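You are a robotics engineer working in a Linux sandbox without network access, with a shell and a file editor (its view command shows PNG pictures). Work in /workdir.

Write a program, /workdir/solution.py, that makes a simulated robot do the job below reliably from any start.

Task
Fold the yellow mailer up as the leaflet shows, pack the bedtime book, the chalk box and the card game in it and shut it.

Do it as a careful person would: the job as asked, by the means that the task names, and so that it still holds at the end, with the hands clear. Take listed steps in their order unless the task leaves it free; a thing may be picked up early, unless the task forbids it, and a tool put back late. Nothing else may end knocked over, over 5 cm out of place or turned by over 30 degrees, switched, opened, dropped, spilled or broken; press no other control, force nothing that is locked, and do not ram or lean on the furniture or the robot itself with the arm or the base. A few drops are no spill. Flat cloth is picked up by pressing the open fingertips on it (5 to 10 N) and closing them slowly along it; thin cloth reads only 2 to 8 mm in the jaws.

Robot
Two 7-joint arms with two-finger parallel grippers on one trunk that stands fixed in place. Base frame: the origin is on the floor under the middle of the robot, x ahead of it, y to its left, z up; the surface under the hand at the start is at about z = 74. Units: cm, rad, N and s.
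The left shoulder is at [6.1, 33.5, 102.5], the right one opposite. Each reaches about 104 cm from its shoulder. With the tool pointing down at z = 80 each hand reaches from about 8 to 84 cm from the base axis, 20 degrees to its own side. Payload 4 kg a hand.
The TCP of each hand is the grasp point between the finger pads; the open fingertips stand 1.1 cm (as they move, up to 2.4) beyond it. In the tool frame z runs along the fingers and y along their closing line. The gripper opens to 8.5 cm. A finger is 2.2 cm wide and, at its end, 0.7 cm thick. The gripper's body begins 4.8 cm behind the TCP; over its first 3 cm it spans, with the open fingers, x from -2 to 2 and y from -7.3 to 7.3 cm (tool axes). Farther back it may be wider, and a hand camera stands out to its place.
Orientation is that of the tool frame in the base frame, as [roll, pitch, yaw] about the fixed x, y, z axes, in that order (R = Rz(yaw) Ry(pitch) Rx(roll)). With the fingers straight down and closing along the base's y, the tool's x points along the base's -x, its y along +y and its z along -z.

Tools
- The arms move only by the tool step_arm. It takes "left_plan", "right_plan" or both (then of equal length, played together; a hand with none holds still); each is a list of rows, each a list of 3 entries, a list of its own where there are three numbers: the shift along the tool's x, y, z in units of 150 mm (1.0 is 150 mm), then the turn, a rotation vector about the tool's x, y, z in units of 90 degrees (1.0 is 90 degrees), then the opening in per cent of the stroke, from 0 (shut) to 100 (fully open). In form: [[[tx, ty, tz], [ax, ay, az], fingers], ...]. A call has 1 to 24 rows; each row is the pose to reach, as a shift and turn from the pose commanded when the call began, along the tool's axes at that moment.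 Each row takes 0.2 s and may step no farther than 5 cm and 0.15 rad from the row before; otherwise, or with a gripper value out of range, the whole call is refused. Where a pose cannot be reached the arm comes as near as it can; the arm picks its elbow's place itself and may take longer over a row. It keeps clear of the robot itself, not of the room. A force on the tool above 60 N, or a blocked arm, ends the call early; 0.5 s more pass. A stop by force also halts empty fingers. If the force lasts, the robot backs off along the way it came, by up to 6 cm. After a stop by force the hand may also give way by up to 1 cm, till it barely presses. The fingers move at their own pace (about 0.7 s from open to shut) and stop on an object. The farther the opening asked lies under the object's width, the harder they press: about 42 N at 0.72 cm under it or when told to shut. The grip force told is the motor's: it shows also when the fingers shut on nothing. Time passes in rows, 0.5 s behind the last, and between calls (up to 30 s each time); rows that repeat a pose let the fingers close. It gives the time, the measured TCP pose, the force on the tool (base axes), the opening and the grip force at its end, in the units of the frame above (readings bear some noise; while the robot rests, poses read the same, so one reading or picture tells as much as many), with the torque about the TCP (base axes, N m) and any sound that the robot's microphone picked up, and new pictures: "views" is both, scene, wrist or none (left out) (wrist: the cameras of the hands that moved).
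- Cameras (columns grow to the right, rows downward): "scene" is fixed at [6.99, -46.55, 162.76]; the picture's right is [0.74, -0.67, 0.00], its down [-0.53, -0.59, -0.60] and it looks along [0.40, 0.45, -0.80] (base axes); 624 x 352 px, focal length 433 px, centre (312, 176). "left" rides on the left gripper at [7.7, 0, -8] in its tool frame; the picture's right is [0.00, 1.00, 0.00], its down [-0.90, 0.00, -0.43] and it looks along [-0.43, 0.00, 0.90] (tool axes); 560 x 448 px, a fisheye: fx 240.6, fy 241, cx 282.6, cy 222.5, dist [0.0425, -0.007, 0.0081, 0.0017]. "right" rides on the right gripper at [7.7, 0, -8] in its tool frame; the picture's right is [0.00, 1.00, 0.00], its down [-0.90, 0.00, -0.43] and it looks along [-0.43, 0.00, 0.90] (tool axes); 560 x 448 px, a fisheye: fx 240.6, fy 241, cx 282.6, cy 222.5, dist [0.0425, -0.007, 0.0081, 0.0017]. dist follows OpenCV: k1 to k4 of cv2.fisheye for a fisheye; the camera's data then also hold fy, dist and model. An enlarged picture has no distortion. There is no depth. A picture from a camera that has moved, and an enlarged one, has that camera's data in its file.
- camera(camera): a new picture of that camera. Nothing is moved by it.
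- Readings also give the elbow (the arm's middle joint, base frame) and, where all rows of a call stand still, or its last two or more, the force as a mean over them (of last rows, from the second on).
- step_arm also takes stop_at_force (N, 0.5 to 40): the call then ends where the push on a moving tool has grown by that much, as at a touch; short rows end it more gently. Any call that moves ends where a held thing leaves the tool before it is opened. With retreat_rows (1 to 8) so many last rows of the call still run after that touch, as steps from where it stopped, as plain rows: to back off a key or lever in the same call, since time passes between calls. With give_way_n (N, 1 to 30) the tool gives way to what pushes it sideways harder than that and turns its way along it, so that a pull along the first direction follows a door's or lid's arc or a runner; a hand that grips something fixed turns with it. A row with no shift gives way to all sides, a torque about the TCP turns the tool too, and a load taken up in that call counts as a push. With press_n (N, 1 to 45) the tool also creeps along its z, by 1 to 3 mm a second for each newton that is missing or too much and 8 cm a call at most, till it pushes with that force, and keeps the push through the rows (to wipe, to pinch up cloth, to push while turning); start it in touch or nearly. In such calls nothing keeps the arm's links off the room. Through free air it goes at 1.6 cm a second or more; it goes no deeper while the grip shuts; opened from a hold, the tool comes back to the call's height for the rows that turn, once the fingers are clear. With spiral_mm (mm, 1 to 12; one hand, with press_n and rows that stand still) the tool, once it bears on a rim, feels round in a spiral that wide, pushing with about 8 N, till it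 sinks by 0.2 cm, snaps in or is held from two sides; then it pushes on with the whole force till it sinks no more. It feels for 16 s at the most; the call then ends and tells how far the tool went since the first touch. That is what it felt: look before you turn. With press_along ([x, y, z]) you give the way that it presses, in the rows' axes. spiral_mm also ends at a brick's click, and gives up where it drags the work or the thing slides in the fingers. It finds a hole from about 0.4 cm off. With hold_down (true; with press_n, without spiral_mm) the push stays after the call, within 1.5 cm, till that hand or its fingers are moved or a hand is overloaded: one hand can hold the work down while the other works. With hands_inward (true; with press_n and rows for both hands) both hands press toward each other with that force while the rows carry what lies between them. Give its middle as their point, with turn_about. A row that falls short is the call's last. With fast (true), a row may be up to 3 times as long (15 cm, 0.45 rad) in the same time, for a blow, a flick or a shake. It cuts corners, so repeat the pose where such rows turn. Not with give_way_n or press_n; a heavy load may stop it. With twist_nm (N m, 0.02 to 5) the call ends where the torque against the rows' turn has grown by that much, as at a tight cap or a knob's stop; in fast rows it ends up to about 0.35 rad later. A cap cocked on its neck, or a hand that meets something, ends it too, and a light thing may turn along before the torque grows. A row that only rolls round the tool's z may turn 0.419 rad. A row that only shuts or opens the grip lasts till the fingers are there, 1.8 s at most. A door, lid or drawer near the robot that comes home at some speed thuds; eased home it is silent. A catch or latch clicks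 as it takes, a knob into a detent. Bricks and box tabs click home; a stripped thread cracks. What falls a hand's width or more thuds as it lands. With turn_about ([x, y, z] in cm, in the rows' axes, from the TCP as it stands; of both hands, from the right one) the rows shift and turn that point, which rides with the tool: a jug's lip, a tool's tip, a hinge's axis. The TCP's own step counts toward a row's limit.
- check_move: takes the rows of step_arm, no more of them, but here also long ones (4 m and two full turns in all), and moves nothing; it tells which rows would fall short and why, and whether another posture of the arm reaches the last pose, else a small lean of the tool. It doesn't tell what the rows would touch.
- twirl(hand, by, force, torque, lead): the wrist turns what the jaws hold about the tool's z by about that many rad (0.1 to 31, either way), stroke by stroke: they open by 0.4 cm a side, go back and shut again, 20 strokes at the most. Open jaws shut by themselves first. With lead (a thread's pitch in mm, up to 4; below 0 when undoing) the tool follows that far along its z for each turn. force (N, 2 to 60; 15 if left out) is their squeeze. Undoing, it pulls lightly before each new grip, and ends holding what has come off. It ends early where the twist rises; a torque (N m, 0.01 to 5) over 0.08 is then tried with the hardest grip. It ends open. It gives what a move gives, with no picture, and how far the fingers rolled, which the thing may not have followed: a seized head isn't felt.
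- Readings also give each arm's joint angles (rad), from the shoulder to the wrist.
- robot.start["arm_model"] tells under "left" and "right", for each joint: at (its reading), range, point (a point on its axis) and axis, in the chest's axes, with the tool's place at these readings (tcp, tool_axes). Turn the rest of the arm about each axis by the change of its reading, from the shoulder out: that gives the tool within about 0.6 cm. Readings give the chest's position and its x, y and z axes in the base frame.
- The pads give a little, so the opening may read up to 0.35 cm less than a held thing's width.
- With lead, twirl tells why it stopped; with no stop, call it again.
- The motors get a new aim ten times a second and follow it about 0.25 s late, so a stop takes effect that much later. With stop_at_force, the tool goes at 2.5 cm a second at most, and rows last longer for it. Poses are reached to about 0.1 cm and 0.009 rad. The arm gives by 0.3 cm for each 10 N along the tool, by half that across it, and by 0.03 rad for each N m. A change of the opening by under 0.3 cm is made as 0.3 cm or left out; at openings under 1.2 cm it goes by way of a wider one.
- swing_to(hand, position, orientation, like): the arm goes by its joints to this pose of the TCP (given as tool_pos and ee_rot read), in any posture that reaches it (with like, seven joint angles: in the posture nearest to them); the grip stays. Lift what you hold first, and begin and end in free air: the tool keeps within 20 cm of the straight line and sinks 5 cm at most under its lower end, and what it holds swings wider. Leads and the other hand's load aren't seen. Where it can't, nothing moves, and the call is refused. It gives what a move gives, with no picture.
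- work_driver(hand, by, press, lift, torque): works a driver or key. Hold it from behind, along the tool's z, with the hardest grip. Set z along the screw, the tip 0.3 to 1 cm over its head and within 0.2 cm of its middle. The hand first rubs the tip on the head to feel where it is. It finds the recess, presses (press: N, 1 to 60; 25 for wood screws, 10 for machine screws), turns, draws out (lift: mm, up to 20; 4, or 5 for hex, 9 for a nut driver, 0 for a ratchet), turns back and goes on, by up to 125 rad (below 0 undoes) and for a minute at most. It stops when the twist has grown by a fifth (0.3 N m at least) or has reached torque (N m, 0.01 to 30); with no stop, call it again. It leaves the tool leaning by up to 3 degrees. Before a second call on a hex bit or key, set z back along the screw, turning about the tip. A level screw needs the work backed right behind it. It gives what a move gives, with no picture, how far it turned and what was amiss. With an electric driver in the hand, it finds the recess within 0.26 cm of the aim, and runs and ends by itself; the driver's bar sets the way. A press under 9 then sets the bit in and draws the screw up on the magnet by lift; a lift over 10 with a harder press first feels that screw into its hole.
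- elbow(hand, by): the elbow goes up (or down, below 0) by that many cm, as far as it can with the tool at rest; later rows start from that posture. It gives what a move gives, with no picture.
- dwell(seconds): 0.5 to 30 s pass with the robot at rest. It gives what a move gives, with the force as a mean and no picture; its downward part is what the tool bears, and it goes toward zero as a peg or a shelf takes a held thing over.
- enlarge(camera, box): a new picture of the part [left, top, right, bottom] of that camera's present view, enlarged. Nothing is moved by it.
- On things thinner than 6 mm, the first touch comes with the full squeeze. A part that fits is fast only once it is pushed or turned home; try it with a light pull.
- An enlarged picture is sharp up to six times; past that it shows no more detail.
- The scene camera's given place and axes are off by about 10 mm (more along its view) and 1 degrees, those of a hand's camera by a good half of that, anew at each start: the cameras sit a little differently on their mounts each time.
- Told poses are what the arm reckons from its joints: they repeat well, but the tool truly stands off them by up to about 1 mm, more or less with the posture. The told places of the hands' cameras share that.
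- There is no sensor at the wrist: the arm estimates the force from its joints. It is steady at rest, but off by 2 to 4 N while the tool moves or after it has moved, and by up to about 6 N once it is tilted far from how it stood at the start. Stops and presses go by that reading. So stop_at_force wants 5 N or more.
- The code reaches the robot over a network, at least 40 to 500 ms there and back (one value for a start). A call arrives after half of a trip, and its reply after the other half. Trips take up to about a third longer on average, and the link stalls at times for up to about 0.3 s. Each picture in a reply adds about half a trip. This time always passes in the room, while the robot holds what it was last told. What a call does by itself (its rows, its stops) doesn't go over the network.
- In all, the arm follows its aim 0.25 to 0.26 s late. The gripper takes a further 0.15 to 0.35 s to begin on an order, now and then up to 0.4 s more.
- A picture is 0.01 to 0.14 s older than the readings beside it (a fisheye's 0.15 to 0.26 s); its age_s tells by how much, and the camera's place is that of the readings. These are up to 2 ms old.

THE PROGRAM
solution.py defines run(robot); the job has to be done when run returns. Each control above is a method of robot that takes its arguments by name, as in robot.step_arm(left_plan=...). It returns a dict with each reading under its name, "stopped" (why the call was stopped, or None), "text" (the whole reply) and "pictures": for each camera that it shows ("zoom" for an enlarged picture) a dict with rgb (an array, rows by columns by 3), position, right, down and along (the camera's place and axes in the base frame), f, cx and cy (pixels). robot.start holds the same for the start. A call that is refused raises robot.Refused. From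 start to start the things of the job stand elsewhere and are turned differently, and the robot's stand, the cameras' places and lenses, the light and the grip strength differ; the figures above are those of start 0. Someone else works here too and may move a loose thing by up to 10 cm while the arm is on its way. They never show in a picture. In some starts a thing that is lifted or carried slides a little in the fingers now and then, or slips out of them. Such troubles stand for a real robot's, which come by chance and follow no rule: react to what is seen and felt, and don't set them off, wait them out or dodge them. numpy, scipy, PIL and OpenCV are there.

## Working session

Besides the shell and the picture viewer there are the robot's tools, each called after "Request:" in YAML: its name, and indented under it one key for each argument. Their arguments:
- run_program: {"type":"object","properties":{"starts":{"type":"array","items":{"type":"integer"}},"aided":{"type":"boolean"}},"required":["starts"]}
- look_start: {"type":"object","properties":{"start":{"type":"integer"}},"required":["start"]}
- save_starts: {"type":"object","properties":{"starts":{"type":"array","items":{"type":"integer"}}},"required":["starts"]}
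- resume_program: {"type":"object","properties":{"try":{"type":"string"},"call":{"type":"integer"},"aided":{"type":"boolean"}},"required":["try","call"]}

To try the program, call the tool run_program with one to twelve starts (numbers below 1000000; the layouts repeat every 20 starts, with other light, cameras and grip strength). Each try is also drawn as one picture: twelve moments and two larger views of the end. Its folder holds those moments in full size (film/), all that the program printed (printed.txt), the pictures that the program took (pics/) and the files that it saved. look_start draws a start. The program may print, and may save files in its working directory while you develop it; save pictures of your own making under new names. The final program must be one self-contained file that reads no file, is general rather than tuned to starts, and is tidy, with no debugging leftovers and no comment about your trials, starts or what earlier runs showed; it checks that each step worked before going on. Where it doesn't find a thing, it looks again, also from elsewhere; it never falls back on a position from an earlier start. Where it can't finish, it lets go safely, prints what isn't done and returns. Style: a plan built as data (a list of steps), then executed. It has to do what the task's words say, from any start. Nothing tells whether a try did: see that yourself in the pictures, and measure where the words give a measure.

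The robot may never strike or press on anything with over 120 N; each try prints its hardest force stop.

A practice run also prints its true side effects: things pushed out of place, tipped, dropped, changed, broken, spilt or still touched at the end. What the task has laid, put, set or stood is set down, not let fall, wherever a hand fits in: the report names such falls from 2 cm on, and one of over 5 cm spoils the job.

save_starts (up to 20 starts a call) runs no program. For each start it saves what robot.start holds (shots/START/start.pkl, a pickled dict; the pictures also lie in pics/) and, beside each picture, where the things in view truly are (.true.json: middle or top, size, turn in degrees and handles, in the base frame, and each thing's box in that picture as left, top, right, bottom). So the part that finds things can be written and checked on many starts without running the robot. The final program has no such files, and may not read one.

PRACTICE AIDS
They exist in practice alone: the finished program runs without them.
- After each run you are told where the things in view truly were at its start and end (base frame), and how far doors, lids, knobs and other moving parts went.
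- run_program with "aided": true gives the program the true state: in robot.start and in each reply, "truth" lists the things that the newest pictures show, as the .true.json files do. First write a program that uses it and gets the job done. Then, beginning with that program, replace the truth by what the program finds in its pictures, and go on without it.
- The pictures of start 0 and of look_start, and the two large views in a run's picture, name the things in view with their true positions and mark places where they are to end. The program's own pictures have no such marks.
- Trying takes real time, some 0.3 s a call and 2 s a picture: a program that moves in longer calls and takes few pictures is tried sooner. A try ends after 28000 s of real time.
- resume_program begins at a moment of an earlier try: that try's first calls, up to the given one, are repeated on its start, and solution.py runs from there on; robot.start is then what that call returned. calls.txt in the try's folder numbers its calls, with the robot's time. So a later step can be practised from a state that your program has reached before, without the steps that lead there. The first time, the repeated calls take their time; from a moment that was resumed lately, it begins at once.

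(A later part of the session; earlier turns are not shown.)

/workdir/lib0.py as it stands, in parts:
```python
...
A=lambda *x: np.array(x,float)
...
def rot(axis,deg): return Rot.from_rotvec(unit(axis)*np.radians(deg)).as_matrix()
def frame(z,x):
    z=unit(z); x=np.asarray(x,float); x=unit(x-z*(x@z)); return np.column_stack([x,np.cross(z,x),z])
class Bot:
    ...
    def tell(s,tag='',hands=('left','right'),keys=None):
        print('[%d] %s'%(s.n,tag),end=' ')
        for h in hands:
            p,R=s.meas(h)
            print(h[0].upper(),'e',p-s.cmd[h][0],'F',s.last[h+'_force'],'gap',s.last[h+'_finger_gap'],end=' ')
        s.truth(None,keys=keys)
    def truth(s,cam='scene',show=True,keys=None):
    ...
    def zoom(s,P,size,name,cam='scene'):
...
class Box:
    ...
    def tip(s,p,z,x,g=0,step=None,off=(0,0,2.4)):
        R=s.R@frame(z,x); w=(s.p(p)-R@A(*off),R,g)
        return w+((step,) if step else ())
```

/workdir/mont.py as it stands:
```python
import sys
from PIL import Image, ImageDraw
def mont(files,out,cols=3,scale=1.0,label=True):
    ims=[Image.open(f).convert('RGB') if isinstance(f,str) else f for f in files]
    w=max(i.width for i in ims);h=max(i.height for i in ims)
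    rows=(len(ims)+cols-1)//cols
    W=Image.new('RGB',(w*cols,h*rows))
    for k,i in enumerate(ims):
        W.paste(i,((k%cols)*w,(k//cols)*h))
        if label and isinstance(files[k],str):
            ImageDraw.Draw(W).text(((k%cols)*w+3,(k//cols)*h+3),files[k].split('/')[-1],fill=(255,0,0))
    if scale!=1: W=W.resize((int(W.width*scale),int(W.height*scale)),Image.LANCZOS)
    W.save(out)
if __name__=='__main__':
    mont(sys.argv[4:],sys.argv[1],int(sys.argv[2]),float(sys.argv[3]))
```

Request:
run_program:
  starts: [9,6,10]
  aided: true

```text
start 9: the program ran to its end; ended at 54 s after 33 calls; force stops 0; side effects: parcel is still touched; picture: runs/009_start9/film.png
truly, at the start (base frame, cm): yellow mailer middle [47.4, 17.8, 74.1], turned -91.0 degrees; bedtime book middle [53.2, -14.7, 75.3], turned -48.0 degrees; yellow mailer inside top [47.8, 17.8, 74.3], turned -91.0 degrees; chalk box middle [59.1, -21.3, 75.3], turned -138.0 degrees; card game middle [65.0, -27.8, 75.3], turned -138.0 degrees; yellow mailer left outer wall middle [47.5, 31.3, 74.1], turned to 0.0 degrees (shut 90.0, open 0.0); yellow mailer back wall middle [57.2, 17.7, 74.1], turned to -0.0 degrees (shut 90.0, open 0.0); yellow mailer left back ear middle [57.2, 30.0, 74.1], turned to 0.0 degrees (shut 90.0, open 0.0); yellow mailer left wall top middle [47.6, 35.3, 74.1], turned to 0.0 degrees (shut 90.0, open 0.0); yellow mailer front wall middle [37.6, 17.9, 74.1], turned to 0.0 degrees (shut 90.0, open 0.0); yellow mailer left front ear middle [37.8, 30.2, 74.1], turned to -0.0 degrees (shut 90.0, open 0.0); yellow mailer left inner wall middle [47.6, 39.2, 74.1], turned to 0.0 degrees (shut 90.0, open 0.0); yellow mailer lid middle [66.8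, 17.6, 74.1], turned to -0.0 degrees (shut 90.0, open 0.0); yellow mailer left lid wing middle [66.9, 29.1, 74.1], turned to 0.0 degrees (shut 90.0, open 0.0); yellow mailer right inner wall middle [47.2, -3.6, 74.1], turned to 0.0 degrees (shut 90.0, open 0.0); yellow mailer right outer wall middle [47.3, 4.3, 74.1], turned to 0.0 degrees (shut 90.0, open 0.0)
truly, at the end (base frame, cm): yellow mailer middle [47.9, 18.0, 74.1], turned -93.0 degrees; bedtime book middle [53.2, -14.7, 75.3], turned -48.0 degrees; yellow mailer inside top [48.3, 17.9, 74.3], turned -93.0 degrees; chalk box middle [59.1, -21.3, 75.3], turned -138.0 degrees; card game middle [65.0, -27.8, 75.3], turned -138.0 degrees; yellow mailer right outer wall middle [47.3, 4.5, 74.2], turned to 0.0 degrees (shut 90.0, open 0.0); yellow mailer right back ear middle [57.0, 5.3, 74.2], turned to 0.0 degrees (shut 90.0, open 0.0); yellow mailer right wall top middle [47.1, 0.5, 74.2], turned to -0.0 degrees (shut 90.0, open 0.0); yellow mailer back wall middle [57.7, 17.5, 74.1], turned to -0.0 degrees (shut 90.0, open 0.0); yellow mailer right front ear middle [37.7, 6.1, 74.2], turned to 0.0 degrees (shut 90.0, open 0.0); yellow mailer right inner wall middle [46.9, -3.4, 74.2], turned to -0.0 degrees (shut 90.0, open 0.0); yellow mailer front wall middle [38.1, 18.4, 74.2], turned to 0.8 degrees (shut 90.0, open 0.0); yellow mailer right lid wing middle [66.8, 5.7, 74.2], turned to 0.0 degrees (shut 90.0, open 0.0); yellow mailer lid middle [67.3, 17.1, 74.2], turned to 0.0 degrees (shut 90.0, open 0.0); yellow mailer left back ear middle [58.1, 29.8, 74.2], turned to 0.0 degrees (shut 90.0, open 0.0); yellow mailer left outer wall middle [48.5, 31.4, 74.2], turned to 0.0 degrees (shut 90.0, open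 0.0)
truly, parts that move: yellow mailer left outer wall turns from 90 (shut) to 0 (open) degrees: 0 at the start, 0 to 0 on the way, 0 at the end; yellow mailer back wall turns from 90 (shut) to 0 (open) degrees: -0 at the start, -0 to -0 on the way, -0 at the end; yellow mailer left back ear turns from 90 (shut) to 0 (open) degrees: 0 at the start, 0 to 0 on the way, 0 at the end; yellow mailer left wall top turns from 90 (shut) to 0 (open) degrees: 0 at the start, 0 to 0 on the way, -0 at the end; yellow mailer front wall turns from 90 (shut) to 0 (open) degrees: 0 at the start, 0 to 0.9 on the way, 0.8 at the end; yellow mailer left front ear turns from 90 (shut) to 0 (open) degrees: -0 at the start, -0 to -0 on the way, 0 at the end; yellow mailer left inner wall turns from 90 (shut) to 0 (open) degrees: 0 at the start, 0 to 0 on the way, -0 at the end; yellow mailer lid turns from 90 (shut) to 0 (open) degrees: -0 at the start, -0 to -0 on the way, 0 at the end

start 6: the program ran to its end; ended at 56 s after 33 calls; force stops 0; side effects: parcel is still touched; picture: runs/009_start6/film.png
truly, at the start (base frame, cm): yellow mailer middle [39.8, 16.2, 74.1], turned -91.0 degrees; bedtime book middle [34.4, -25.1, 75.3], turned 27.0 degrees; yellow mailer inside top [40.2, 16.2, 74.3], turned -91.0 degrees; chalk box middle [42.3, -21.1, 75.3], turned -63.0 degrees; card game middle [50.1, -17.0, 75.3], turned -63.0 degrees; gift tray middle [42.3, -21.1, 74.5], turned -63.0 degrees; yellow mailer back wall middle [49.6, 16.0, 74.1], turned to -0.0 degrees (shut 90.0, open 0.0); yellow mailer right back ear middle [49.2, 3.7, 74.1], turned to 0.0 degrees (shut 90.0, open 0.0); yellow mailer right outer wall middle [39.5, 2.7, 74.1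], turned to 0.0 degrees (shut 90.0, open 0.0); yellow mailer right wall top middle [39.4, -1.3, 74.1], turned to 0.0 degrees (shut 90.0, open 0.0); yellow mailer right inner wall middle [39.3, -5.2, 74.1], turned to 0.0 degrees (shut 90.0, open 0.0); yellow mailer lid middle [59.2, 15.8, 74.1], turned to -0.0 degrees (shut 90.0, open 0.0); yellow mailer front wall middle [30.0, 16.4, 74.1], turned to 0.0 degrees (shut 90.0, open 0.0); yellow mailer right lid wing middle [59.0, 4.3, 74.1], turned to 0.0 degrees (shut 90.0, open 0.0); yellow mailer right front ear middle [29.8, 4.1, 74.1], turned to -0.0 degrees (shut 90.0, open 0.0); yellow mailer left back ear middle [49.7, 28.2, 74.1], turned to 0.0 degrees (shut 90.0, open 0.0)
truly, at the end (base frame, cm): yellow mailer middle [39.9, 16.3, 74.1], turned -92.0 degrees; bedtime book middle [34.4, -25.1, 75.3], turned 27.0 degrees; yellow mailer inside top [40.3, 16.3, 74.3], turned -92.0 degrees; chalk box middle [42.3, -21.1, 75.3], turned -63.0 degrees; card game middle [50.1, -17.0, 75.3], turned -63.0 degrees; yellow mailer right outer wall middle [39.5, 2.8, 74.1], turned to 0.0 degrees (shut 90.0, open 0.0); yellow mailer right back ear middle [49.2, 3.7, 74.2], turned to 0.0 degrees (shut 90.0, open 0.0); yellow mailer right wall top middle [39.4, -1.2, 74.2], turned to -0.0 degrees (shut 90.0, open 0.0); yellow mailer back wall middle [49.7, 16.0, 74.1], turned to 0.0 degrees (shut 90.0, open 0.0); yellow mailer right inner wall middle [39.2, -5.1, 74.2], turned to -0.0 degrees (shut 90.0, open 0.0); yellow mailer right front ear middle [29.9, 4.3, 74.2], turned to 0.0 degrees (shut 90.0, open 0.0); yellow mailer front wall middle [30.1, 16.6, 74.2], turned to 0.0 degrees (shut 90.0, open 0.0); yellow mailer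 right lid wing middle [59.0, 4.2, 74.2], turned to 0.0 degrees (shut 90.0, open 0.0); yellow mailer lid middle [59.3, 15.7, 74.1], turned to -0.0 degrees (shut 90.0, open 0.0); yellow mailer left back ear middle [49.9, 28.2, 74.2], turned to 0.0 degrees (shut 90.0, open 0.0); yellow mailer left outer wall middle [40.3, 29.8, 74.2], turned to 0.0 degrees (shut 90.0, open 0.0)
truly, parts that move: yellow mailer back wall turns from 90 (shut) to 0 (open) degrees: -0 at the start, -0 to -0 on the way, 0 at the end; yellow mailer right back ear turns from 90 (shut) to 0 (open) degrees: 0 at the start, 0 to 0 on the way, 0 at the end; yellow mailer right outer wall turns from 90 (shut) to 0 (open) degrees: 0 at the start, 0 to 0 on the way, 0 at the end; yellow mailer right wall top turns from 90 (shut) to 0 (open) degrees: 0 at the start, 0 to 0 on the way, -0 at the end; yellow mailer right inner wall turns from 90 (shut) to 0 (open) degrees: 0 at the start, 0 to 0 on the way, -0 at the end; yellow mailer lid turns from 90 (shut) to 0 (open) degrees: -0 at the start, -0 to -0 on the way, -0 at the end; yellow mailer front wall turns from 90 (shut) to 0 (open) degrees: 0 at the start, 0 to 0 on the way, 0 at the end; yellow mailer right lid wing turns from 90 (shut) to 0 (open) degrees: 0 at the start, 0 to 0 on the way, 0 at the end

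start 10: the program ran to its end; ended at 55 s after 33 calls; force stops 0; side effects: parcel is still touched; picture: runs/009_start10/film.png
truly, at the start (base frame, cm): yellow mailer middle [43.7, 7.1, 74.1], turned -98.0 degrees; bedtime book middle [68.4, -28.9, 75.3], turned -156.0 degrees; yellow mailer inside top [44.1, 7.0, 74.3], turned -98.0 degrees; chalk box middle [60.3, -32.4, 75.3], turned 114.0 degrees; card game middle [52.2, -35.9, 75.3], turned 114.0 degrees; yellow mailer back wall middle [53.5, 5.7, 74.1], turned to -0.0 degrees (shut 90.0, open 0.0); yellow mailer right outer wall middle [41.9, -6.3, 74.1], turned to 0.0 degrees (shut 90.0, open 0.0); yellow mailer front wall middle [34.1, 8.4, 74.1], turned to 0.0 degrees (shut 90.0, open 0.0); yellow mailer right back ear middle [51.6, -6.4, 74.1], turned to 0.0 degrees (shut 90.0, open 0.0); yellow mailer left outer wall middle [45.6, 20.4, 74.1], turned to 0.0 degrees (shut 90.0, open 0.0); yellow mailer left back ear middle [55.0, 17.9, 74.1], turned to 0.0 degrees (shut 90.0, open 0.0); yellow mailer right front ear middle [32.5, -3.7, 74.1], turned to -0.0 degrees (shut 90.0, open 0.0); yellow mailer right wall top middle [41.3, -10.2, 74.1], turned to 0.0 degrees (shut 90.0, open 0.0); yellow mailer lid middle [63.0, 4.4, 74.1], turned to 0.0 degrees (shut 90.0, open 0.0); yellow mailer left front ear middle [35.9, 20.6, 74.1], turned to -0.0 degrees (shut 90.0, open 0.0); yellow mailer left wall top middle [46.1, 24.4, 74.1], turned to 0.0 degrees (shut 90.0, open 0.0)
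truly, at the end (base frame, cm): yellow mailer middle [44.1, 7.2, 74.1], turned -100.0 degrees; bedtime book middle [68.4, -28.9, 75.3], turned -156.0 degrees; yellow mailer inside top [44.5, 7.2, 74.3], turned -100.0 degrees; chalk box middle [60.3, -32.4, 75.3], turned 114.0 degrees; card game middle [52.2, -35.9, 75.3], turned 114.0 degrees; yellow mailer right outer wall middle [41.8, -6.1, 74.2], turned to 0.0 degrees (shut 90.0, open 0.0); yellow mailer right back ear middle [51.6, -6.5, 74.2], turned to 0.0 degrees (shut 90.0, open 0.0); yellow mailer right wall top middle [41.1, -10.0, 74.2], turned to -0.0 degrees (shut 90.0, open 0.0); yellow mailer back wall middle [53.8, 5.6, 74.1], turned to 0.0 degrees (shut 90.0, open 0.0); yellow mailer right inner wall middle [40.5, -13.9, 74.2], turned to -0.0 degrees (shut 90.0, open 0.0); yellow mailer right front ear middle [32.5, -3.2, 74.2], turned to -0.0 degrees (shut 90.0, open 0.0); yellow mailer front wall middle [34.5, 8.9, 74.2], turned to 0.8 degrees (shut 90.0, open 0.0); yellow mailer right lid wing middle [61.3, -7.3, 74.2], turned to 0.0 degrees (shut 90.0, open 0.0); yellow mailer lid middle [63.3, 3.9, 74.1], turned to -0.0 degrees (shut 90.0, open 0.0); yellow mailer left back ear middle [55.7, 17.7, 74.2], turned to 0.0 degrees (shut 90.0, open 0.0); yellow mailer left outer wall middle [46.4, 20.5, 74.2], turned to 0.0 degrees (shut 90.0, open 0.0)
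truly, parts that move: yellow mailer back wall turns from 90 (shut) to 0 (open) degrees: -0 at the start, -0 to -0 on the way, 0 at the end; yellow mailer right outer wall turns from 90 (shut) to 0 (open) degrees: 0 at the start, 0 to 0 on the way, 0 at the end; yellow mailer front wall turns from 90 (shut) to 0 (open) degrees: 0 at the start, 0 to 0.8 on the way, 0.8 at the end; yellow mailer right back ear turns from 90 (shut) to 0 (open) degrees: 0 at the start, 0 to 0 on the way, 0 at the end; yellow mailer left outer wall turns from 90 (shut) to 0 (open) degrees: 0 at the start, 0 to 0 on the way, 0 at the end; yellow mailer left back ear turns from 90 (shut) to 0 (open) degrees: 0 at the start, 0 to 0 on the way, 0 at the end; yellow mailer right front ear turns from 90 (shut) to 0 (open) degrees: -0 at the start, -0 to -0 on the way, -0 at the end; yellow mailer right wall top turns from 90 (shut) to 0 (open) degrees: 0 at the start, 0 to 0 on the way, -0 at the end
```

```bash
cd /workdir; ./lg 3; ./lg 2 | grep "rel\|178\|#\|90\|a60"; ./lg 1 | grep "rel\|178\|#\|90\|a60"; python3 mont.py pics/m.png 3 1 runs/009*/z_a.png runs/01*/z_a.png runs/009*/z_b.png runs/01*/z_b.png
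```

```text
/workdir/runs/009_start10/ 05:19:57
T ([43.7, 7.1, 74.1], -98.0, 0) 
[1]  L e [-0.06  0.04  0.  ] F [0.8, 0.0, 1.3] gap 0.0 R e [-0.07 -0.02  0.02] F [0.7, 1.9, 1.4] gap 0.0 T ([43.7, 7.1, 74.1], -98.0, 0) 
[2] press L e [-0.07  0.03  0.02] F [0.8, 0.1, 1.4] gap 0.0 R e [-0.01  0.06  0.61] F [-2.5, -3.2, 15.9] gap 0.0 T ([43.7, 7.1, 74.1], -98.0, 0) 
[3] down L e [-0.26  0.07  0.2 ] F [-4.2, -0.3, 5.6] gap 0.0 T ([43.8, 7.1, 74.1], -98.0, 0) 
[4] u-13.1 L e [-0.24  0.05  0.19] F [-3.6, 1.2, 6.5] gap 0.0 T ([43.8, 7.1, 74.1], -98.0, 0) 
[5] u-12.9 L e [-0.35  0.08  0.19] F [-5.9, 1.3, 6.0] gap 0.0 T ([43.8, 7.1, 74.1], -98.0, 0) 
[6] u-12.7 L e [-0.41  0.09  0.21] F [-7.2, 0.7, 8.2] gap 0.0 T ([43.9, 7.2, 74.1], -99.0, 0) 
[7] 30 L e [-0.02 -0.05  0.02] F [0.2, -0.5, -0.7] gap 0.0 T ([44.0, 7.2, 74.1], -99.0, 0) fw=0
[8] 70 L e [-0.04  0.05  0.01] F [0.9, 0.2, -0.1] gap 0.0 T ([44.0, 7.2, 74.1], -99.0, 0) fw=0
[9] 90 L e [ 0.01  0.02 -0.04] F [1.0, -1.9, 0.2] gap 0.0 T ([44.0, 7.2, 74.1], -99.0, 0) fw=0
[10] rel L e [-0.07 -0.    0.05] F [0.1, -0.3, 1.1] gap 0.0 T ([44.0, 7.2, 74.1], -99.0, 0) fw=0
[11] 178 L e [-0.01  0.03  0.01] F [-0.5, -1.2, 0.6] gap 0.0 T ([44.0, 7.2, 74.1], -99.0, 0) fw=0
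[12] rel L e [-0.    0.01 -0.  ] F [0.5, -0.5, 0.4] gap 0.0 T ([44.0, 7.2, 74.1], -99.0, 0) fw=0
[14] down L e [0.08 0.12 0.22] F [1.0, 1.1, 3.9] gap 0.0 T ([44.0, 7.2, 74.1], -99.0, 0) fw=0
[15] v14.9 L e [0.07 0.14 0.23] F [0.9, 1.8, 5.0] gap 0.0 T ([44.0, 7.2, 74.1], -99.0, 0) fw=0
[16] v14.7 L e [0.09 0.25 0.23] F [0.8, 3.4, 4.2] gap 0.0 T ([44.0, 7.2, 74.1], -99.0, 0) fw=0
[17] v14.5 L e [0.17 0.37 0.24] F [1.5, 4.9, 4.1] gap 0.0 T ([44.0, 7.2, 74.1], -99.0, 0) fw=0
[18] 30 L e [-0.01 -0.06  0.06] F [0.1, 0.0, 0.0] gap 0.0 T ([44.1, 7.2, 74.1], -100.0, 0) fw=0 llw=0
[19] 70 L e [-0.02  0.01  0.09] F [0.9, -0.4, 0.1] gap 0.0 T ([44.1, 7.2, 74.1], -100.0, 0) fw=0 llw=0
[20] rel L e [-0.08  0.02  0.03] F [0.3, -0.8, 0.4] gap 0.0 T ([44.1, 7.2, 74.1], -100.0, 0) fw=0 llw=0
[22] grip L e [-0.06  0.03  0.07] F [1.6, -0.7, 0.3] gap 0.0 T ([44.1, 7.2, 74.1], -100.0, 0) fw=0 llw=0
[23] a10 L e [-0.07  0.01  0.03] F [0.7, -1.4, 0.6] gap 0.0 T ([44.1, 7.2, 74.1], -100.0, 0) fw=0 llw=0
[24] a20 L e [-0.07 -0.01  0.02] F [-0.1, -1.3, -0.6] gap 0.0 T ([44.1, 7.2, 74.1], -100.0, 0) fw=0 llw=0
[25] a30 L e [-0.05 -0.04  0.04] F [1.0, -0.6, 0.0] gap 0.0 T ([44.1, 7.2, 74.1], -100.0, 0) fw=0 llw=0
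[26] a45 L e [-0.07  0.02  0.  ] F [0.5, -1.7, 0.2] gap 0.0 T ([44.1, 7.2, 74.1], -100.0, 0) fw=0 llw=0
[27] a60 L e [-0.07  0.01  0.07] F [0.3, -1.3, -0.3] gap 0.0 T ([44.1, 7.2, 74.1], -100.0, 0) fw=0
[28] a75 L e [-0.06  0.02  0.04] F [0.7, -2.0, -1.4] gap 0.0 T ([44.1, 7.2, 74.1], -100.0, 0) fw=0
[29] a90 L e [-0.04  0.03  0.06] F [1.4, -2.3, -0.8] gap 0.0 T ([44.1, 7.2, 74.1], -100.0, 0) fw=0
[32] rel L e [-0.    0.01 -0.02] F [-0.4, -0.6, -0.3] gap 8.48 T ([44.1, 7.2, 74.1], -100.0, 0) fw=0
  # 1 ['left hand out of reach, approached as far as the arm can: row 10 (row 10: joint 4 at its end (1 is at the shoulder); short by 3.2 cm and 0.0 rad)']
  # 3 ['left hand out of reach, approached as far as the arm can: row 6 (row 6: joint 4 at its end (1 is at the shoulder); short by 0.5 cm and 0.0 rad)']
[9] 90 L e [ 0.03  0.04 -0.07] F [-0.2, 0.5, 0.9] gap 0.0 T ([39.8, 16.2, 74.1], -91.0, 0) 
[10] rel L e [ 0.16 -0.07  0.08] F [2.4, 0.5, -0.8] gap 0.0 T ([39.8, 16.2, 74.1], -91.0, 0) 
[11] 178 L e [-0.04  0.01 -0.05] F [2.9, -0.7, 2.2] gap 0.0 T ([39.8, 16.2, 74.1], -91.0, 0) 
[12] rel L e [0.   0.06 0.06] F [1.1, -0.1, 1.2] gap 0.0 T ([39.8, 16.2, 74.1], -91.0, 0) 
[20] rel L e [-0.04  0.15  0.08] F [2.6, 0.0, -1.0] gap 0.0 T ([39.9, 16.3, 74.1], -92.0, 0) llw=0
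[27] a60 L e [ 0.02  0.1  -0.05] F [1.2, -1.3, 0.4] gap 0.0 T ([39.9, 16.3, 74.1], -92.0, 0) 
[29] a90 L e [-0.05  0.1   0.02] F [3.3, -0.9, 1.7] gap 0.0 T ([39.9, 16.3, 74.1], -92.0, 0) 
[32] rel L e [-0.06  0.13  0.01] F [2.9, -1.4, -0.5] gap 8.48 T ([39.9, 16.3, 74.1], -92.0, 0) 
[9] 90 L e [ 0.04 -0.03 -0.08] F [-1.5, 0.4, -1.8] gap 0.0 T ([47.8, 17.9, 74.1], -92.0, 0) fw=0
[10] rel L e [ 0.04 -0.04  0.05] F [0.3, 0.6, 1.3] gap 0.0 T ([47.8, 17.9, 74.1], -92.0, 0) fw=0
[11] 178 L e [-0.01 -0.05 -0.03] F [0.3, 0.5, 0.9] gap 0.0 T ([47.8, 17.9, 74.1], -92.0, 0) fw=0
[12] rel L e [-0.03 -0.04  0.05] F [-0.9, -0.1, -1.4] gap 0.0 T ([47.8, 17.9, 74.1], -92.0, 0) fw=0
[20] rel L e [-0.02  0.01  0.05] F [-0.7, 0.9, 0.6] gap 0.0 T ([47.9, 18.0, 74.1], -93.0, 0) fw=0 llw=0
[27] a60 L e [0.03 0.02 0.04] F [1.6, 0.7, -0.5] gap 0.0 T ([47.9, 18.0, 74.1], -93.0, 0) fw=0
[29] a90 L e [-0.02 -0.01  0.05] F [0.0, 2.4, -0.8] gap 0.0 T ([47.9, 18.0, 74.1], -93.0, 0) fw=0
[32] rel L e [-0.08 -0.02 -0.02] F [-0.3, 0.5, 1.0] gap 8.47 T ([47.9, 18.0, 74.1], -93.0, 0) fw=0Traceback (most recent call last):
  File "/workdir/mont.py", line 15, in <module>
    mont(sys.argv[4:],sys.argv[1],int(sys.argv[2]),float(sys.argv[3]))
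    ~~~~^^^^^^^^^^^^^^^^^^^^^^^^^^^^^^^^^^^^^^^^^^^^^^^^^^^^^^^^^^^^^^
  File "/workdir/mont.py", line 4, in mont
    ims=[Image.open(f).convert('RGB') if isinstance(f,str) else f for f in files]
         ~~~~~~~~~~^^^
    fp = builtins.open(filename, "rb")
FileNotFoundError: [Errno 2] No such file or directory: 'runs/01*/z_a.png'
```

```bash
cd /workdir; cat >> lib0.py <<'E'
cs=lambda a:(np.cos(np.radians(a)),np.sin(np.radians(a)))
UP=A(0,0,1); D=(0,0,-1); LL=['left']; RR=['right']
def getbox(b):
    m=b.truth(None,False)['yellow mailer']; return Box(m['centre'],m['yaw'])
E
cat > e.py <<'E'
def run(robot):
    b=Bot(robot); B=getbox(b); X=(-1,0,0)
    var=0 if B.c[1]>12 else 1
    def lift(hand,H,out,L,x,lean,depth=0.6,zt=-0.2):
        H=A(*H); out=A(*out); c,s=cs(lean); z=-UP*c-out*s
        R=frame(z,x); sg=np.sign(R[:,1]@out)
        off=(0,sg*4.25,1.1+0.7*abs(s)*(lean>0))
        def arc(a,r,z0=0.15,st=1.5):
            c,s=cs(a); return B.tip(H+out*(r*c+0.15*s)+UP*(z0+r*s-min(0,0.15*c)),z,x,100,st,off)
        go=lambda w:b.go(**{hand:w})
        go([arc(0,L+1,9,4),arc(0,L+1,0.8,3),arc(0,L+1,zt,0.4),arc(0,L-depth,zt,0.3)]); b.tell('in',[hand])
        go([arc(a,L-depth,zt,0.3) for a in (5,10)]); b.tell('10',[hand])
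        go([arc(a,L-depth,zt) for a in range(15,46,10)]); b.tell('45',[hand])
        return arc,go
    ZL=(0,-0.5,-0.866)
    b.go(left=[B.tip((9,0,2),(-0.3,-0.4,-0.866),X,0),B.tip((9,0,-0.7),(-0.3,-0.4,-0.866),X,0,0.5)]); b.tell('press')
    arc,go=lift('right',(-6.15,-3,0),(-1,0,0),7.0,(0,1,0),(2,8)[var])
    go([arc(60,6.7,-0.2),arc(75,6.5,-0.2),arc(90,5.5)]); b.tell('90',RR)
    go([arc(60,6.5,-1),arc(20,9)]); b.tell('rel',RR)
    go([arc(50,6.8,-1),arc(70,6.8,-1)]+[arc(a,5.5) for a in (90,110,130,150,170,178)]); b.tell('178',RR)
    go([arc(a,5.5) for a in (160,130,100,70)]+[arc(50,8),arc(70,11)]); b.tell('rel',RR)
    B=getbox(b)
    b.go(left=[B.tip((9,0,3),(-0.3,-0.4,-0.866),X,0),B.tip((20,5,3),ZL,X,0),B.tip((20,5,-0.7),ZL,X,0,0.5)]); b.tell('press')
    arc,go=lift('right',(20.5,-8.7,0),(0,-1,0),6.25,X,(2,8)[var])
    go([arc(60,6,-0.2),arc(75,5.8,-0.2),arc(90,5)]); b.tell('90',RR)
    G=lambda u,z,g,a=0:B.tip((u,-8.7,z),rot((0,-1,0),a)@A(0,0,-1),X,g,1.5,(0,0,1.4))
    b.go(left=[B.tip((20,5,3),ZL,X,0),B.tip((0,7,3),ZL,X,0),B.tip((0,7,-0.7),ZL,X,0,0.5)]); b.tell('press')
    go([G(20,3.5,100)]+[G(20,3.5,0)]*5); b.tell('grip',RR)
    for a in (10,20,30,45,60,75,90):
        p=A(6.15,0,0.15)+rot((0,-1,0),a)@A(20-6.15,0,3.35)
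        go([G(p[0],p[2],0,min(a,30))]); b.tell('a%d'%a,RR)
    b.zoom(B.p(5,0,8),45,'a')
    go([(None,None,100)]*4+[B.tip((p[0],-12,p[2]+6),D,X,100)]); b.tell('rel',RR)
    b.zoom(B.p(5,0,8),45,'b')
E
cat lib0.py e.py > solution.py
```

```text
(no output)
```

Request:
run_program:
  starts: [9,10]
  aided: true

```text
start 9: the program ran to its end; ended at 53 s after 28 calls; force stops 0; side effects: parcel is still touched; picture: runs/010_start9/film.png
truly, at the start (base frame, cm): yellow mailer middle [47.4, 17.8, 74.1], turned -91.0 degrees; bedtime book middle [53.2, -14.7, 75.3], turned -48.0 degrees; yellow mailer inside top [47.8, 17.8, 74.3], turned -91.0 degrees; chalk box middle [59.1, -21.3, 75.3], turned -138.0 degrees; card game middle [65.0, -27.8, 75.3], turned -138.0 degrees; yellow mailer left outer wall middle [47.5, 31.3, 74.1], turned to 0.0 degrees (shut 90.0, open 0.0); yellow mailer back wall middle [57.2, 17.7, 74.1], turned to -0.0 degrees (shut 90.0, open 0.0); yellow mailer left back ear middle [57.2, 30.0, 74.1], turned to 0.0 degrees (shut 90.0, open 0.0); yellow mailer left wall top middle [47.6, 35.3, 74.1], turned to 0.0 degrees (shut 90.0, open 0.0); yellow mailer front wall middle [37.6, 17.9, 74.1], turned to 0.0 degrees (shut 90.0, open 0.0); yellow mailer left front ear middle [37.8, 30.2, 74.1], turned to -0.0 degrees (shut 90.0, open 0.0); yellow mailer left inner wall middle [47.6, 39.2, 74.1], turned to 0.0 degrees (shut 90.0, open 0.0); yellow mailer lid middle [66.8, 17.6, 74.1], turned to -0.0 degrees (shut 90.0, open 0.0); yellow mailer left lid wing middle [66.9, 29.1, 74.1], turned to 0.0 degrees (shut 90.0, open 0.0); yellow mailer right inner wall middle [47.2, -3.6, 74.1], turned to 0.0 degrees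 (shut 90.0, open 0.0); yellow mailer right outer wall middle [47.3, 4.3, 74.1], turned to 0.0 degrees (shut 90.0, open 0.0)
truly, at the end (base frame, cm): yellow mailer middle [47.8, 18.6, 74.1], turned -91.0 degrees; bedtime book middle [53.4, -14.8, 75.3], turned -48.0 degrees; yellow mailer inside top [48.2, 18.6, 74.3], turned -91.0 degrees; chalk box middle [59.2, -21.3, 75.3], turned -138.0 degrees; card game middle [65.1, -27.9, 75.3], turned -138.0 degrees; yellow mailer left outer wall middle [48.0, 32.1, 74.2], turned to 0.0 degrees (shut 90.0, open 0.0); yellow mailer left front ear middle [40.7, 31.0, 77.5], turned to -5.2 degrees (shut 90.0, open 0.0); yellow mailer left wall top middle [48.1, 36.1, 74.2], turned to 0.0 degrees (shut 90.0, open 0.0); yellow mailer front wall middle [40.7, 18.7, 77.7], turned to 75.2 degrees (shut 90.0, open 0.0); yellow mailer left back ear middle [57.7, 30.7, 74.2], turned to 0.0 degrees (shut 90.0, open 0.0); yellow mailer back wall middle [57.6, 18.4, 74.1], turned to 0.0 degrees (shut 90.0, open 0.0); yellow mailer left inner wall middle [48.2, 40.0, 74.2], turned to -0.0 degrees (shut 90.0, open 0.0); yellow mailer left lid wing middle [67.5, 29.7, 74.2], turned to 0.1 degrees (shut 90.0, open 0.0); yellow mailer lid middle [67.2, 18.2, 74.1], turned to -0.0 degrees (shut 90.0, open 0.0); yellow mailer right outer wall middle [47.5, 5.1, 74.1], turned to -0.0 degrees (shut 90.0, open 0.0); yellow mailer right front ear middle [40.3, 6.5, 77.5], turned to -5.2 degrees (shut 90.0, open 0.0)
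truly, parts that move: yellow mailer left outer wall turns from 90 (shut) to 0 (open) degrees: 0 at the start, 0 to 1.1 on the way, 0 at the end; yellow mailer back wall turns from 90 (shut) to 0 (open) degrees: -0 at the start, -0 to 8.3 on the way, 0 at the end; yellow mailer left back ear turns from 90 (shut) to 0 (open) degrees: 0 at the start, 0 to 0 on the way, 0 at the end; yellow mailer left wall top turns from 90 (shut) to 0 (open) degrees: 0 at the start, 0 to 0 on the way, 0 at the end; yellow mailer front wall turns from 90 (shut) to 0 (open) degrees: 0 at the start, 0 to 143.9 on the way, 75.2 at the end; yellow mailer left front ear turns from 90 (shut) to 0 (open) degrees: -0 at the start, -5.2 to -0 on the way, -5.2 at the end; yellow mailer left inner wall turns from 90 (shut) to 0 (open) degrees: 0 at the start, 0 to 0 on the way, -0 at the end; yellow mailer lid turns from 90 (shut) to 0 (open) degrees: -0 at the start, -0 to 0.1 on the way, -0 at the end

start 10: the program ran to its end; ended at 58 s after 28 calls; force stops 0; side effects: parcel is still touched; picture: runs/010_start10/film.png
truly, at the start (base frame, cm): yellow mailer middle [43.7, 7.1, 74.1], turned -98.0 degrees; bedtime book middle [68.4, -28.9, 75.3], turned -156.0 degrees; yellow mailer inside top [44.1, 7.0, 74.3], turned -98.0 degrees; chalk box middle [60.3, -32.4, 75.3], turned 114.0 degrees; card game middle [52.2, -35.9, 75.3], turned 114.0 degrees; yellow mailer back wall middle [53.5, 5.7, 74.1], turned to -0.0 degrees (shut 90.0, open 0.0); yellow mailer right outer wall middle [41.9, -6.3, 74.1], turned to 0.0 degrees (shut 90.0, open 0.0); yellow mailer front wall middle [34.1, 8.4, 74.1], turned to 0.0 degrees (shut 90.0, open 0.0); yellow mailer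 right back ear middle [51.6, -6.4, 74.1], turned to 0.0 degrees (shut 90.0, open 0.0); yellow mailer left outer wall middle [45.6, 20.4, 74.1], turned to 0.0 degrees (shut 90.0, open 0.0); yellow mailer left back ear middle [55.0, 17.9, 74.1], turned to 0.0 degrees (shut 90.0, open 0.0); yellow mailer right front ear middle [32.5, -3.7, 74.1], turned to -0.0 degrees (shut 90.0, open 0.0); yellow mailer right wall top middle [41.3, -10.2, 74.1], turned to 0.0 degrees (shut 90.0, open 0.0); yellow mailer lid middle [63.0, 4.4, 74.1], turned to 0.0 degrees (shut 90.0, open 0.0); yellow mailer left front ear middle [35.9, 20.6, 74.1], turned to -0.0 degrees (shut 90.0, open 0.0); yellow mailer left wall top middle [46.1, 24.4, 74.1], turned to 0.0 degrees (shut 90.0, open 0.0)
truly, at the end (base frame, cm): yellow mailer middle [44.8, 7.5, 74.1], turned -91.0 degrees; bedtime book middle [68.4, -28.9, 75.3], turned -156.0 degrees; yellow mailer inside top [45.2, 7.5, 74.3], turned -91.0 degrees; chalk box middle [60.3, -32.4, 75.3], turned 114.0 degrees; card game middle [52.2, -35.9, 75.3], turned 114.0 degrees; yellow mailer left outer wall middle [45.1, 21.0, 74.2], turned to 0.0 degrees (shut 90.0, open 0.0); yellow mailer left wall top middle [45.2, 25.0, 74.2], turned to -0.0 degrees (shut 90.0, open 0.0); yellow mailer left back ear middle [54.7, 19.6, 74.2], turned to 0.1 degrees (shut 90.0, open 0.0); yellow mailer left front ear middle [35.6, 20.0, 75.3], turned to 0.0 degrees (shut 90.0, open 0.0); yellow mailer back wall middle [54.6, 7.3, 74.2], turned to 0.0 degrees (shut 90.0, open 0.0); yellow mailer front wall middle [35.2, 7.8, 75.3], turned to 18.8 degrees (shut 90.0, open 0.0); yellow mailer left inner wall middle [45.3, 28.9, 74.2], turned to -0.0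 degrees (shut 90.0, open 0.0); yellow mailer left lid wing middle [64.5, 18.5, 74.2], turned to 0.1 degrees (shut 90.0, open 0.0); yellow mailer lid middle [64.2, 7.1, 74.2], turned to -0.0 degrees (shut 90.0, open 0.0); yellow mailer right outer wall middle [44.5, -6.0, 74.2], turned to 0.0 degrees (shut 90.0, open 0.0); yellow mailer right back ear middle [54.1, -4.9, 74.2], turned to 0.1 degrees (shut 90.0, open 0.0)
truly, parts that move: yellow mailer back wall turns from 90 (shut) to 0 (open) degrees: -0 at the start, -0 to 8.4 on the way, 0 at the end; yellow mailer right outer wall turns from 90 (shut) to 0 (open) degrees: 0 at the start, 0 to 1.7 on the way, 0 at the end; yellow mailer front wall turns from 90 (shut) to 0 (open) degrees: 0 at the start, 0 to 18.9 on the way, 18.8 at the end; yellow mailer right back ear turns from 90 (shut) to 0 (open) degrees: 0 at the start, 0 to 0.1 on the way, 0.1 at the end; yellow mailer left outer wall turns from 90 (shut) to 0 (open) degrees: 0 at the start, 0 to 1.7 on the way, 0 at the end; yellow mailer left back ear turns from 90 (shut) to 0 (open) degrees: 0 at the start, 0 to 0.1 on the way, 0.1 at the end; yellow mailer right front ear turns from 90 (shut) to 0 (open) degrees: -0 at the start, -0 to -0 on the way, -0 at the end; yellow mailer right wall top turns from 90 (shut) to 0 (open) degrees: 0 at the start, 0 to 0 on the way, 0 at the end
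```

```bash
cd /workdir; ./lg 2; ./lg 1; python3 mont.py pics/m.png 2 1 runs/010*/z_a.png runs/010*/z_b.png
```

```text
/workdir/runs/010_start10/ 05:22:51
[1] press L e [-0.01  0.02  1.33] F [-7.4, 4.5, 27.1] gap 0.0 R e [-0.05  0.01  0.02] F [-0.7, -0.7, 0.7] gap 8.51 T ([43.7, 7.1, 74.2], -98.0, 0) 
[3] in R e [-0.58  0.08  0.06] F [-8.8, -0.9, 4.0] gap 8.55 T ([43.9, 7.0, 74.2], -98.0, 0) 
[4] 10 R e [-0.48 -0.   -0.1 ] F [-5.4, 1.2, 0.0] gap 8.51 T ([44.0, 7.0, 74.4], -98.0, 2) bw=2 fw=1 llw=0 low=0 rlw=0 row=0
[5] 45 R e [-1.1   0.05 -0.07] F [-17.1, 0.8, 2.3] gap 8.55 T ([44.5, 6.9, 75.0], -98.0, 8) bw=8 fw=12 llw=0 low=1 rlw=0 row=1
[6] 90 R e [-0.01  0.05  0.03] F [-0.3, -0.2, 1.9] gap 8.51 T ([44.5, 6.9, 74.2], -98.0, 0) fw=18 llw=0 low=0 rlw=0 row=0
[7] rel R e [-0.01  0.05  0.08] F [-0.6, -0.7, 0.2] gap 8.51 T ([44.5, 6.9, 74.2], -98.0, 0) fw=18 llw=0 low=0 rlw=0 row=0
[8] 178 R e [-0.04 -0.02 -0.02] F [0.3, 0.4, 1.3] gap 8.51 T ([44.5, 6.9, 74.2], -98.0, 0) fw=18 llw=0 low=0 rlw=0 row=0
[9] rel R e [-0.05 -0.03  0.05] F [1.5, -0.4, 0.8] gap 8.51 T ([44.5, 6.9, 74.2], -98.0, 0) fw=18 llw=0 low=0 rlw=0 row=0
[10] press L e [0.01 0.   1.07] F [-6.2, 2.6, 18.3] gap 0.0 R e [-0.06 -0.02  0.06] F [0.2, -0.8, 0.5] gap 8.51 T ([44.3, 7.0, 74.2], -98.0, 0) fw=18 llw=0 rlw=0 row=0
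[12] in R e [-0.09 -0.53  0.04] F [-3.7, -7.9, 4.9] gap 8.55 T ([44.3, 7.0, 74.2], -98.0, 0) llw=0 low=0 row=0
[13] 10 R e [-0.02 -0.52 -0.19] F [1.1, -7.2, 0.0] gap 8.55 T ([44.4, 7.0, 74.2], -98.0, 0) llw=0 low=0 rlw=6 row=0
[14] 45 R e [ 0.02 -0.49  0.14] F [-2.7, -8.1, 5.2] gap 8.55 T ([44.4, 7.0, 74.2], -98.0, 0) llw=0 low=0 rlw=40 row=0
[15] 90 R e [0.06 0.17 0.57] F [0.6, -0.7, 8.2] gap 8.51 T ([44.4, 7.0, 74.2], -98.0, 0) llw=0 low=0 rlw=96 row=0
[16] press L e [-0.06  0.04  1.02] F [-3.2, 2.4, 24.3] gap 0.0 R e [0.05 0.16 0.52] F [-0.7, 0.2, 7.4] gap 8.51 T ([44.4, 7.0, 74.1], -98.0, 0) fw=18 low=0 rlw=97
[17] grip R e [0. 0. 0.] F [8.4, -23.1, 18.0] gap 0.33 T ([44.6, 7.7, 74.1], -91.0, 0) fw=18 lbe=0 low=0 rbe=0 rlw=36
  # 18 ['stopped in row 3 (right hand): the held thing left the tool; the commanded pose is now the measured one']
[18] a10 R e [0. 0. 0.] F [-0.4, 0.3, -1.1] gap 0.0 T ([44.8, 7.5, 74.1], -91.0, 0) fw=18 lbe=0 rbe=0 rlw=53
[19] a20 R e [-0.02  0.07 -0.  ] F [-0.4, 0.4, 0.2] gap 0.0 T ([44.8, 7.5, 74.1], -91.0, 0) fw=18 lbe=0 rbe=0 rlw=53
[20] a30 R e [-0.01  0.08  0.01] F [-1.1, 1.1, 1.2] gap 0.0 T ([44.8, 7.5, 74.1], -91.0, 0) fw=18 lbe=0 rbe=0 rlw=53
[21] a45 R e [-0.04  0.06  0.01] F [0.1, 1.2, 0.0] gap 0.0 T ([44.8, 7.5, 74.1], -91.0, 0) fw=18 lbe=0 rbe=0 rlw=53
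[22] a60 R e [-0.04  0.03  0.04] F [-0.1, 0.7, -0.4] gap 0.0 T ([44.8, 7.5, 74.1], -91.0, 0) fw=18 lbe=0 rbe=0 rlw=53
[23] a75 R e [-0.01  0.    0.07] F [-0.4, 1.5, 1.4] gap 0.0 T ([44.8, 7.5, 74.1], -91.0, 0) fw=18 lbe=0 llw=0 rbe=0
[24] a90 R e [-0.05  0.05  0.09] F [-0.6, 0.1, 0.0] gap 0.0 T ([44.8, 7.5, 74.1], -91.0, 0) fw=18 lbe=0 rbe=0
[27] rel R e [0.04 0.03 0.05] F [0.4, 0.6, 0.2] gap 8.48 T ([44.8, 7.5, 74.1], -91.0, 0) fw=18 lbe=0 llw=0 rbe=0
/workdir/runs/010_start9/ 05:22:51
[1] press L e [ 0.08 -0.04  1.24] F [-4.4, 4.2, 21.5] gap 0.0 R e [-0.06 -0.01  0.02] F [0.9, -0.3, 0.0] gap 8.51 T ([47.4, 17.8, 74.2], -91.0, 0) 
[3] in R e [-0.7   0.08  0.17] F [-7.8, -1.5, 2.1] gap 8.57 T ([47.5, 17.8, 74.1], -91.0, 0) 
[4] 10 R e [-0.61 -0.01 -0.15] F [-5.7, -1.0, -1.0] gap 8.57 T ([47.6, 17.8, 74.4], -90.0, 2) bw=1 fw=1 low=0 row=0
[5] 45 R e [-1.32  0.21 -0.07] F [-14.9, -2.0, 2.4] gap 8.57 T ([48.1, 17.9, 75.1], -91.0, 8) bw=8 fw=12 l=0 llw=0 low=1 row=1
[6] 90 R e [-0.02  0.15  0.78] F [1.3, 0.4, 5.2] gap 8.64 T ([48.0, 17.9, 74.2], -91.0, 0) fw=87 l=0 llw=0 low=0 row=0
[7] rel R e [-0.02 -0.02  0.12] F [2.2, -0.7, 0.5] gap 8.51 T ([48.0, 17.9, 74.2], -91.0, 0) fw=41 l=0 llw=0 low=0 row=0
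[8] 178 R e [0. 0. 0.] F [-17.0, -11.1, 37.0] gap 8.57 T ([48.0, 17.9, 74.1], -91.0, 0) fw=143 l=0 llw=0 rfe=-10 rwt=0
[9] rel R e [0. 0. 0.] F [2.1, 0.3, 0.2] gap 8.51 T ([48.0, 17.9, 74.2], -91.0, 0) fw=75 l=0 lfe=-5 llw=0 rfe=-5
[10] press L e [0.06 0.02 1.01] F [-5.5, 1.5, 15.0] gap 0.0 R e [ 0.    0.   -0.04] F [1.8, 0.2, -0.6] gap 8.51 T ([47.8, 17.9, 74.2], -91.0, 0) fw=75 lfe=-5 llw=0 rfe=-5 rwt=0
[12] in R e [ 0.04 -0.63  0.19] F [1.3, -8.1, 4.1] gap 8.57 T ([47.8, 17.9, 74.2], -91.0, 0) llw=0 riw=0 rwt=0
[13] 10 R e [ 0.14 -0.56 -0.15] F [0.3, -6.1, 0.9] gap 8.57 T ([47.9, 18.0, 74.2], -91.0, 0) llw=0 rlw=5 rwt=0
  # 14 ['right hand out of reach, approached as far as the arm can: row 2 (row 2: joint 4 at its end (1 is at the shoulder); short by 1.1 cm and 0.0 rad)']
[14] 45 R e [0. 0. 0.] F [1.4, -7.2, -0.5] gap 8.57 T ([47.9, 18.0, 74.2], -91.0, 0) llw=0 rlw=9 rwt=0
  # 15 ['right hand out of reach, approached as far as the arm can: row 2 (row 2: joint 4 at its end (1 is at the shoulder); short by 1.3 cm and 0.017 rad)']
[15] 90 R e [0. 0. 0.] F [2.5, -9.6, 0.8] gap 8.57 T ([47.9, 18.2, 74.2], -91.0, 0) llw=0 rlw=20 rwt=0
[16] press L e [0.07 0.   0.99] F [-5.1, 4.3, 23.1] gap 0.0 R e [-0.37  0.81 -0.04] F [-0.8, 0.5, -0.3] gap 8.51 T ([47.8, 18.6, 74.1], -91.0, 0) fw=75 lfe=-5 rlw=4
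  # 17 ['right hand out of reach, approached as far as the arm can: row 1 (row 1: joint 4 at its end (1 is at the shoulder); short by 0.7 cm and 0.017 rad)']
[17] grip R e [0. 0. 0.] F [0.6, -2.1, -1.7] gap 8.51 T ([47.8, 18.6, 74.1], -91.0, 0) fw=75 lfe=-5 rlw=4
[18] a10 R e [-0.   -0.06  0.06] F [1.3, -1.1, 0.1] gap 0.0 T ([47.8, 18.6, 74.1], -91.0, 0) fw=75 lfe=-5 rlw=4
[19] a20 R e [ 0.06 -0.03 -0.09] F [-1.3, -1.2, 0.8] gap 0.0 T ([47.8, 18.6, 74.1], -91.0, 0) fw=75 lfe=-5 rlw=4
[20] a30 R e [ 0.06 -0.05 -0.08] F [-0.6, -1.2, 0.8] gap 0.0 T ([47.8, 18.6, 74.1], -91.0, 0) fw=75 lfe=-5 rlw=4
[21] a45 R e [ 0.09 -0.02 -0.09] F [0.1, 0.0, -0.6] gap 0.0 T ([47.8, 18.6, 74.1], -91.0, 0) fw=75 lfe=-5 rlw=4
[22] a60 R e [-0.01  0.04 -0.08] F [-1.7, 0.0, 0.2] gap 0.0 T ([47.8, 18.6, 74.1], -91.0, 0) fw=75 lfe=-5 rlw=4 rwt=0
[23] a75 R e [ 0.11  0.01 -0.04] F [-1.3, -0.3, 0.4] gap 0.0 T ([47.8, 18.6, 74.1], -91.0, 0) fw=75 lfe=-5 rfe=-5 rwt=0
[24] a90 R e [ 0.01 -0.   -0.15] F [1.3, 0.0, -0.6] gap 0.0 T ([47.8, 18.6, 74.1], -91.0, 0) fw=75 lfe=-5 rfe=-5 rwt=0
[27] rel R e [ 0.04  0.1  -0.06] F [0.5, -0.4, -0.9] gap 8.51 T ([47.8, 18.6, 74.1], -91.0, 0) fw=75 lfe=-5 llw=0 rfe=-5
```

View /workdir/runs/010_start9/film.png

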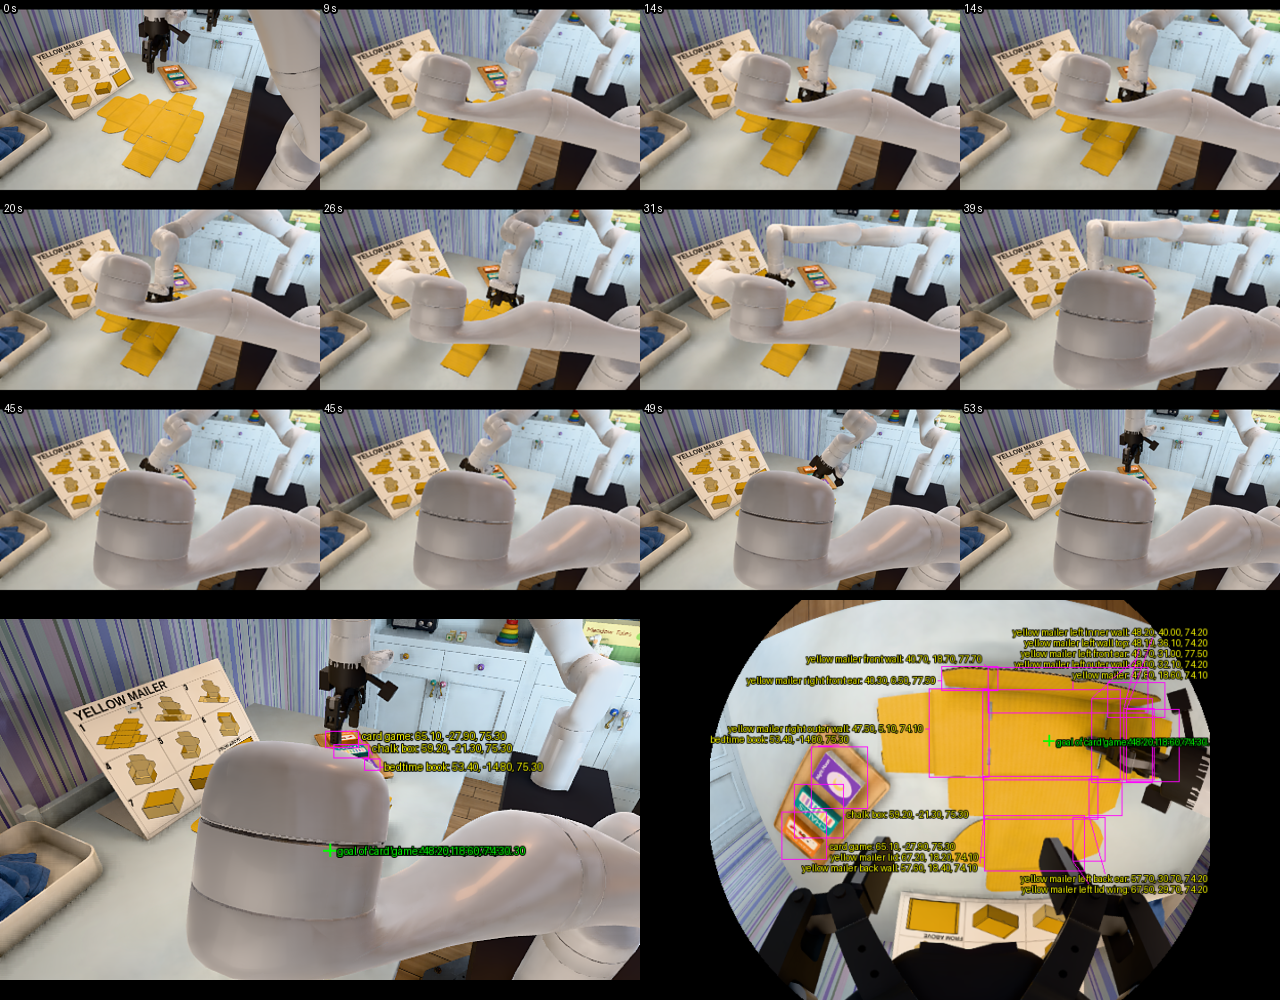

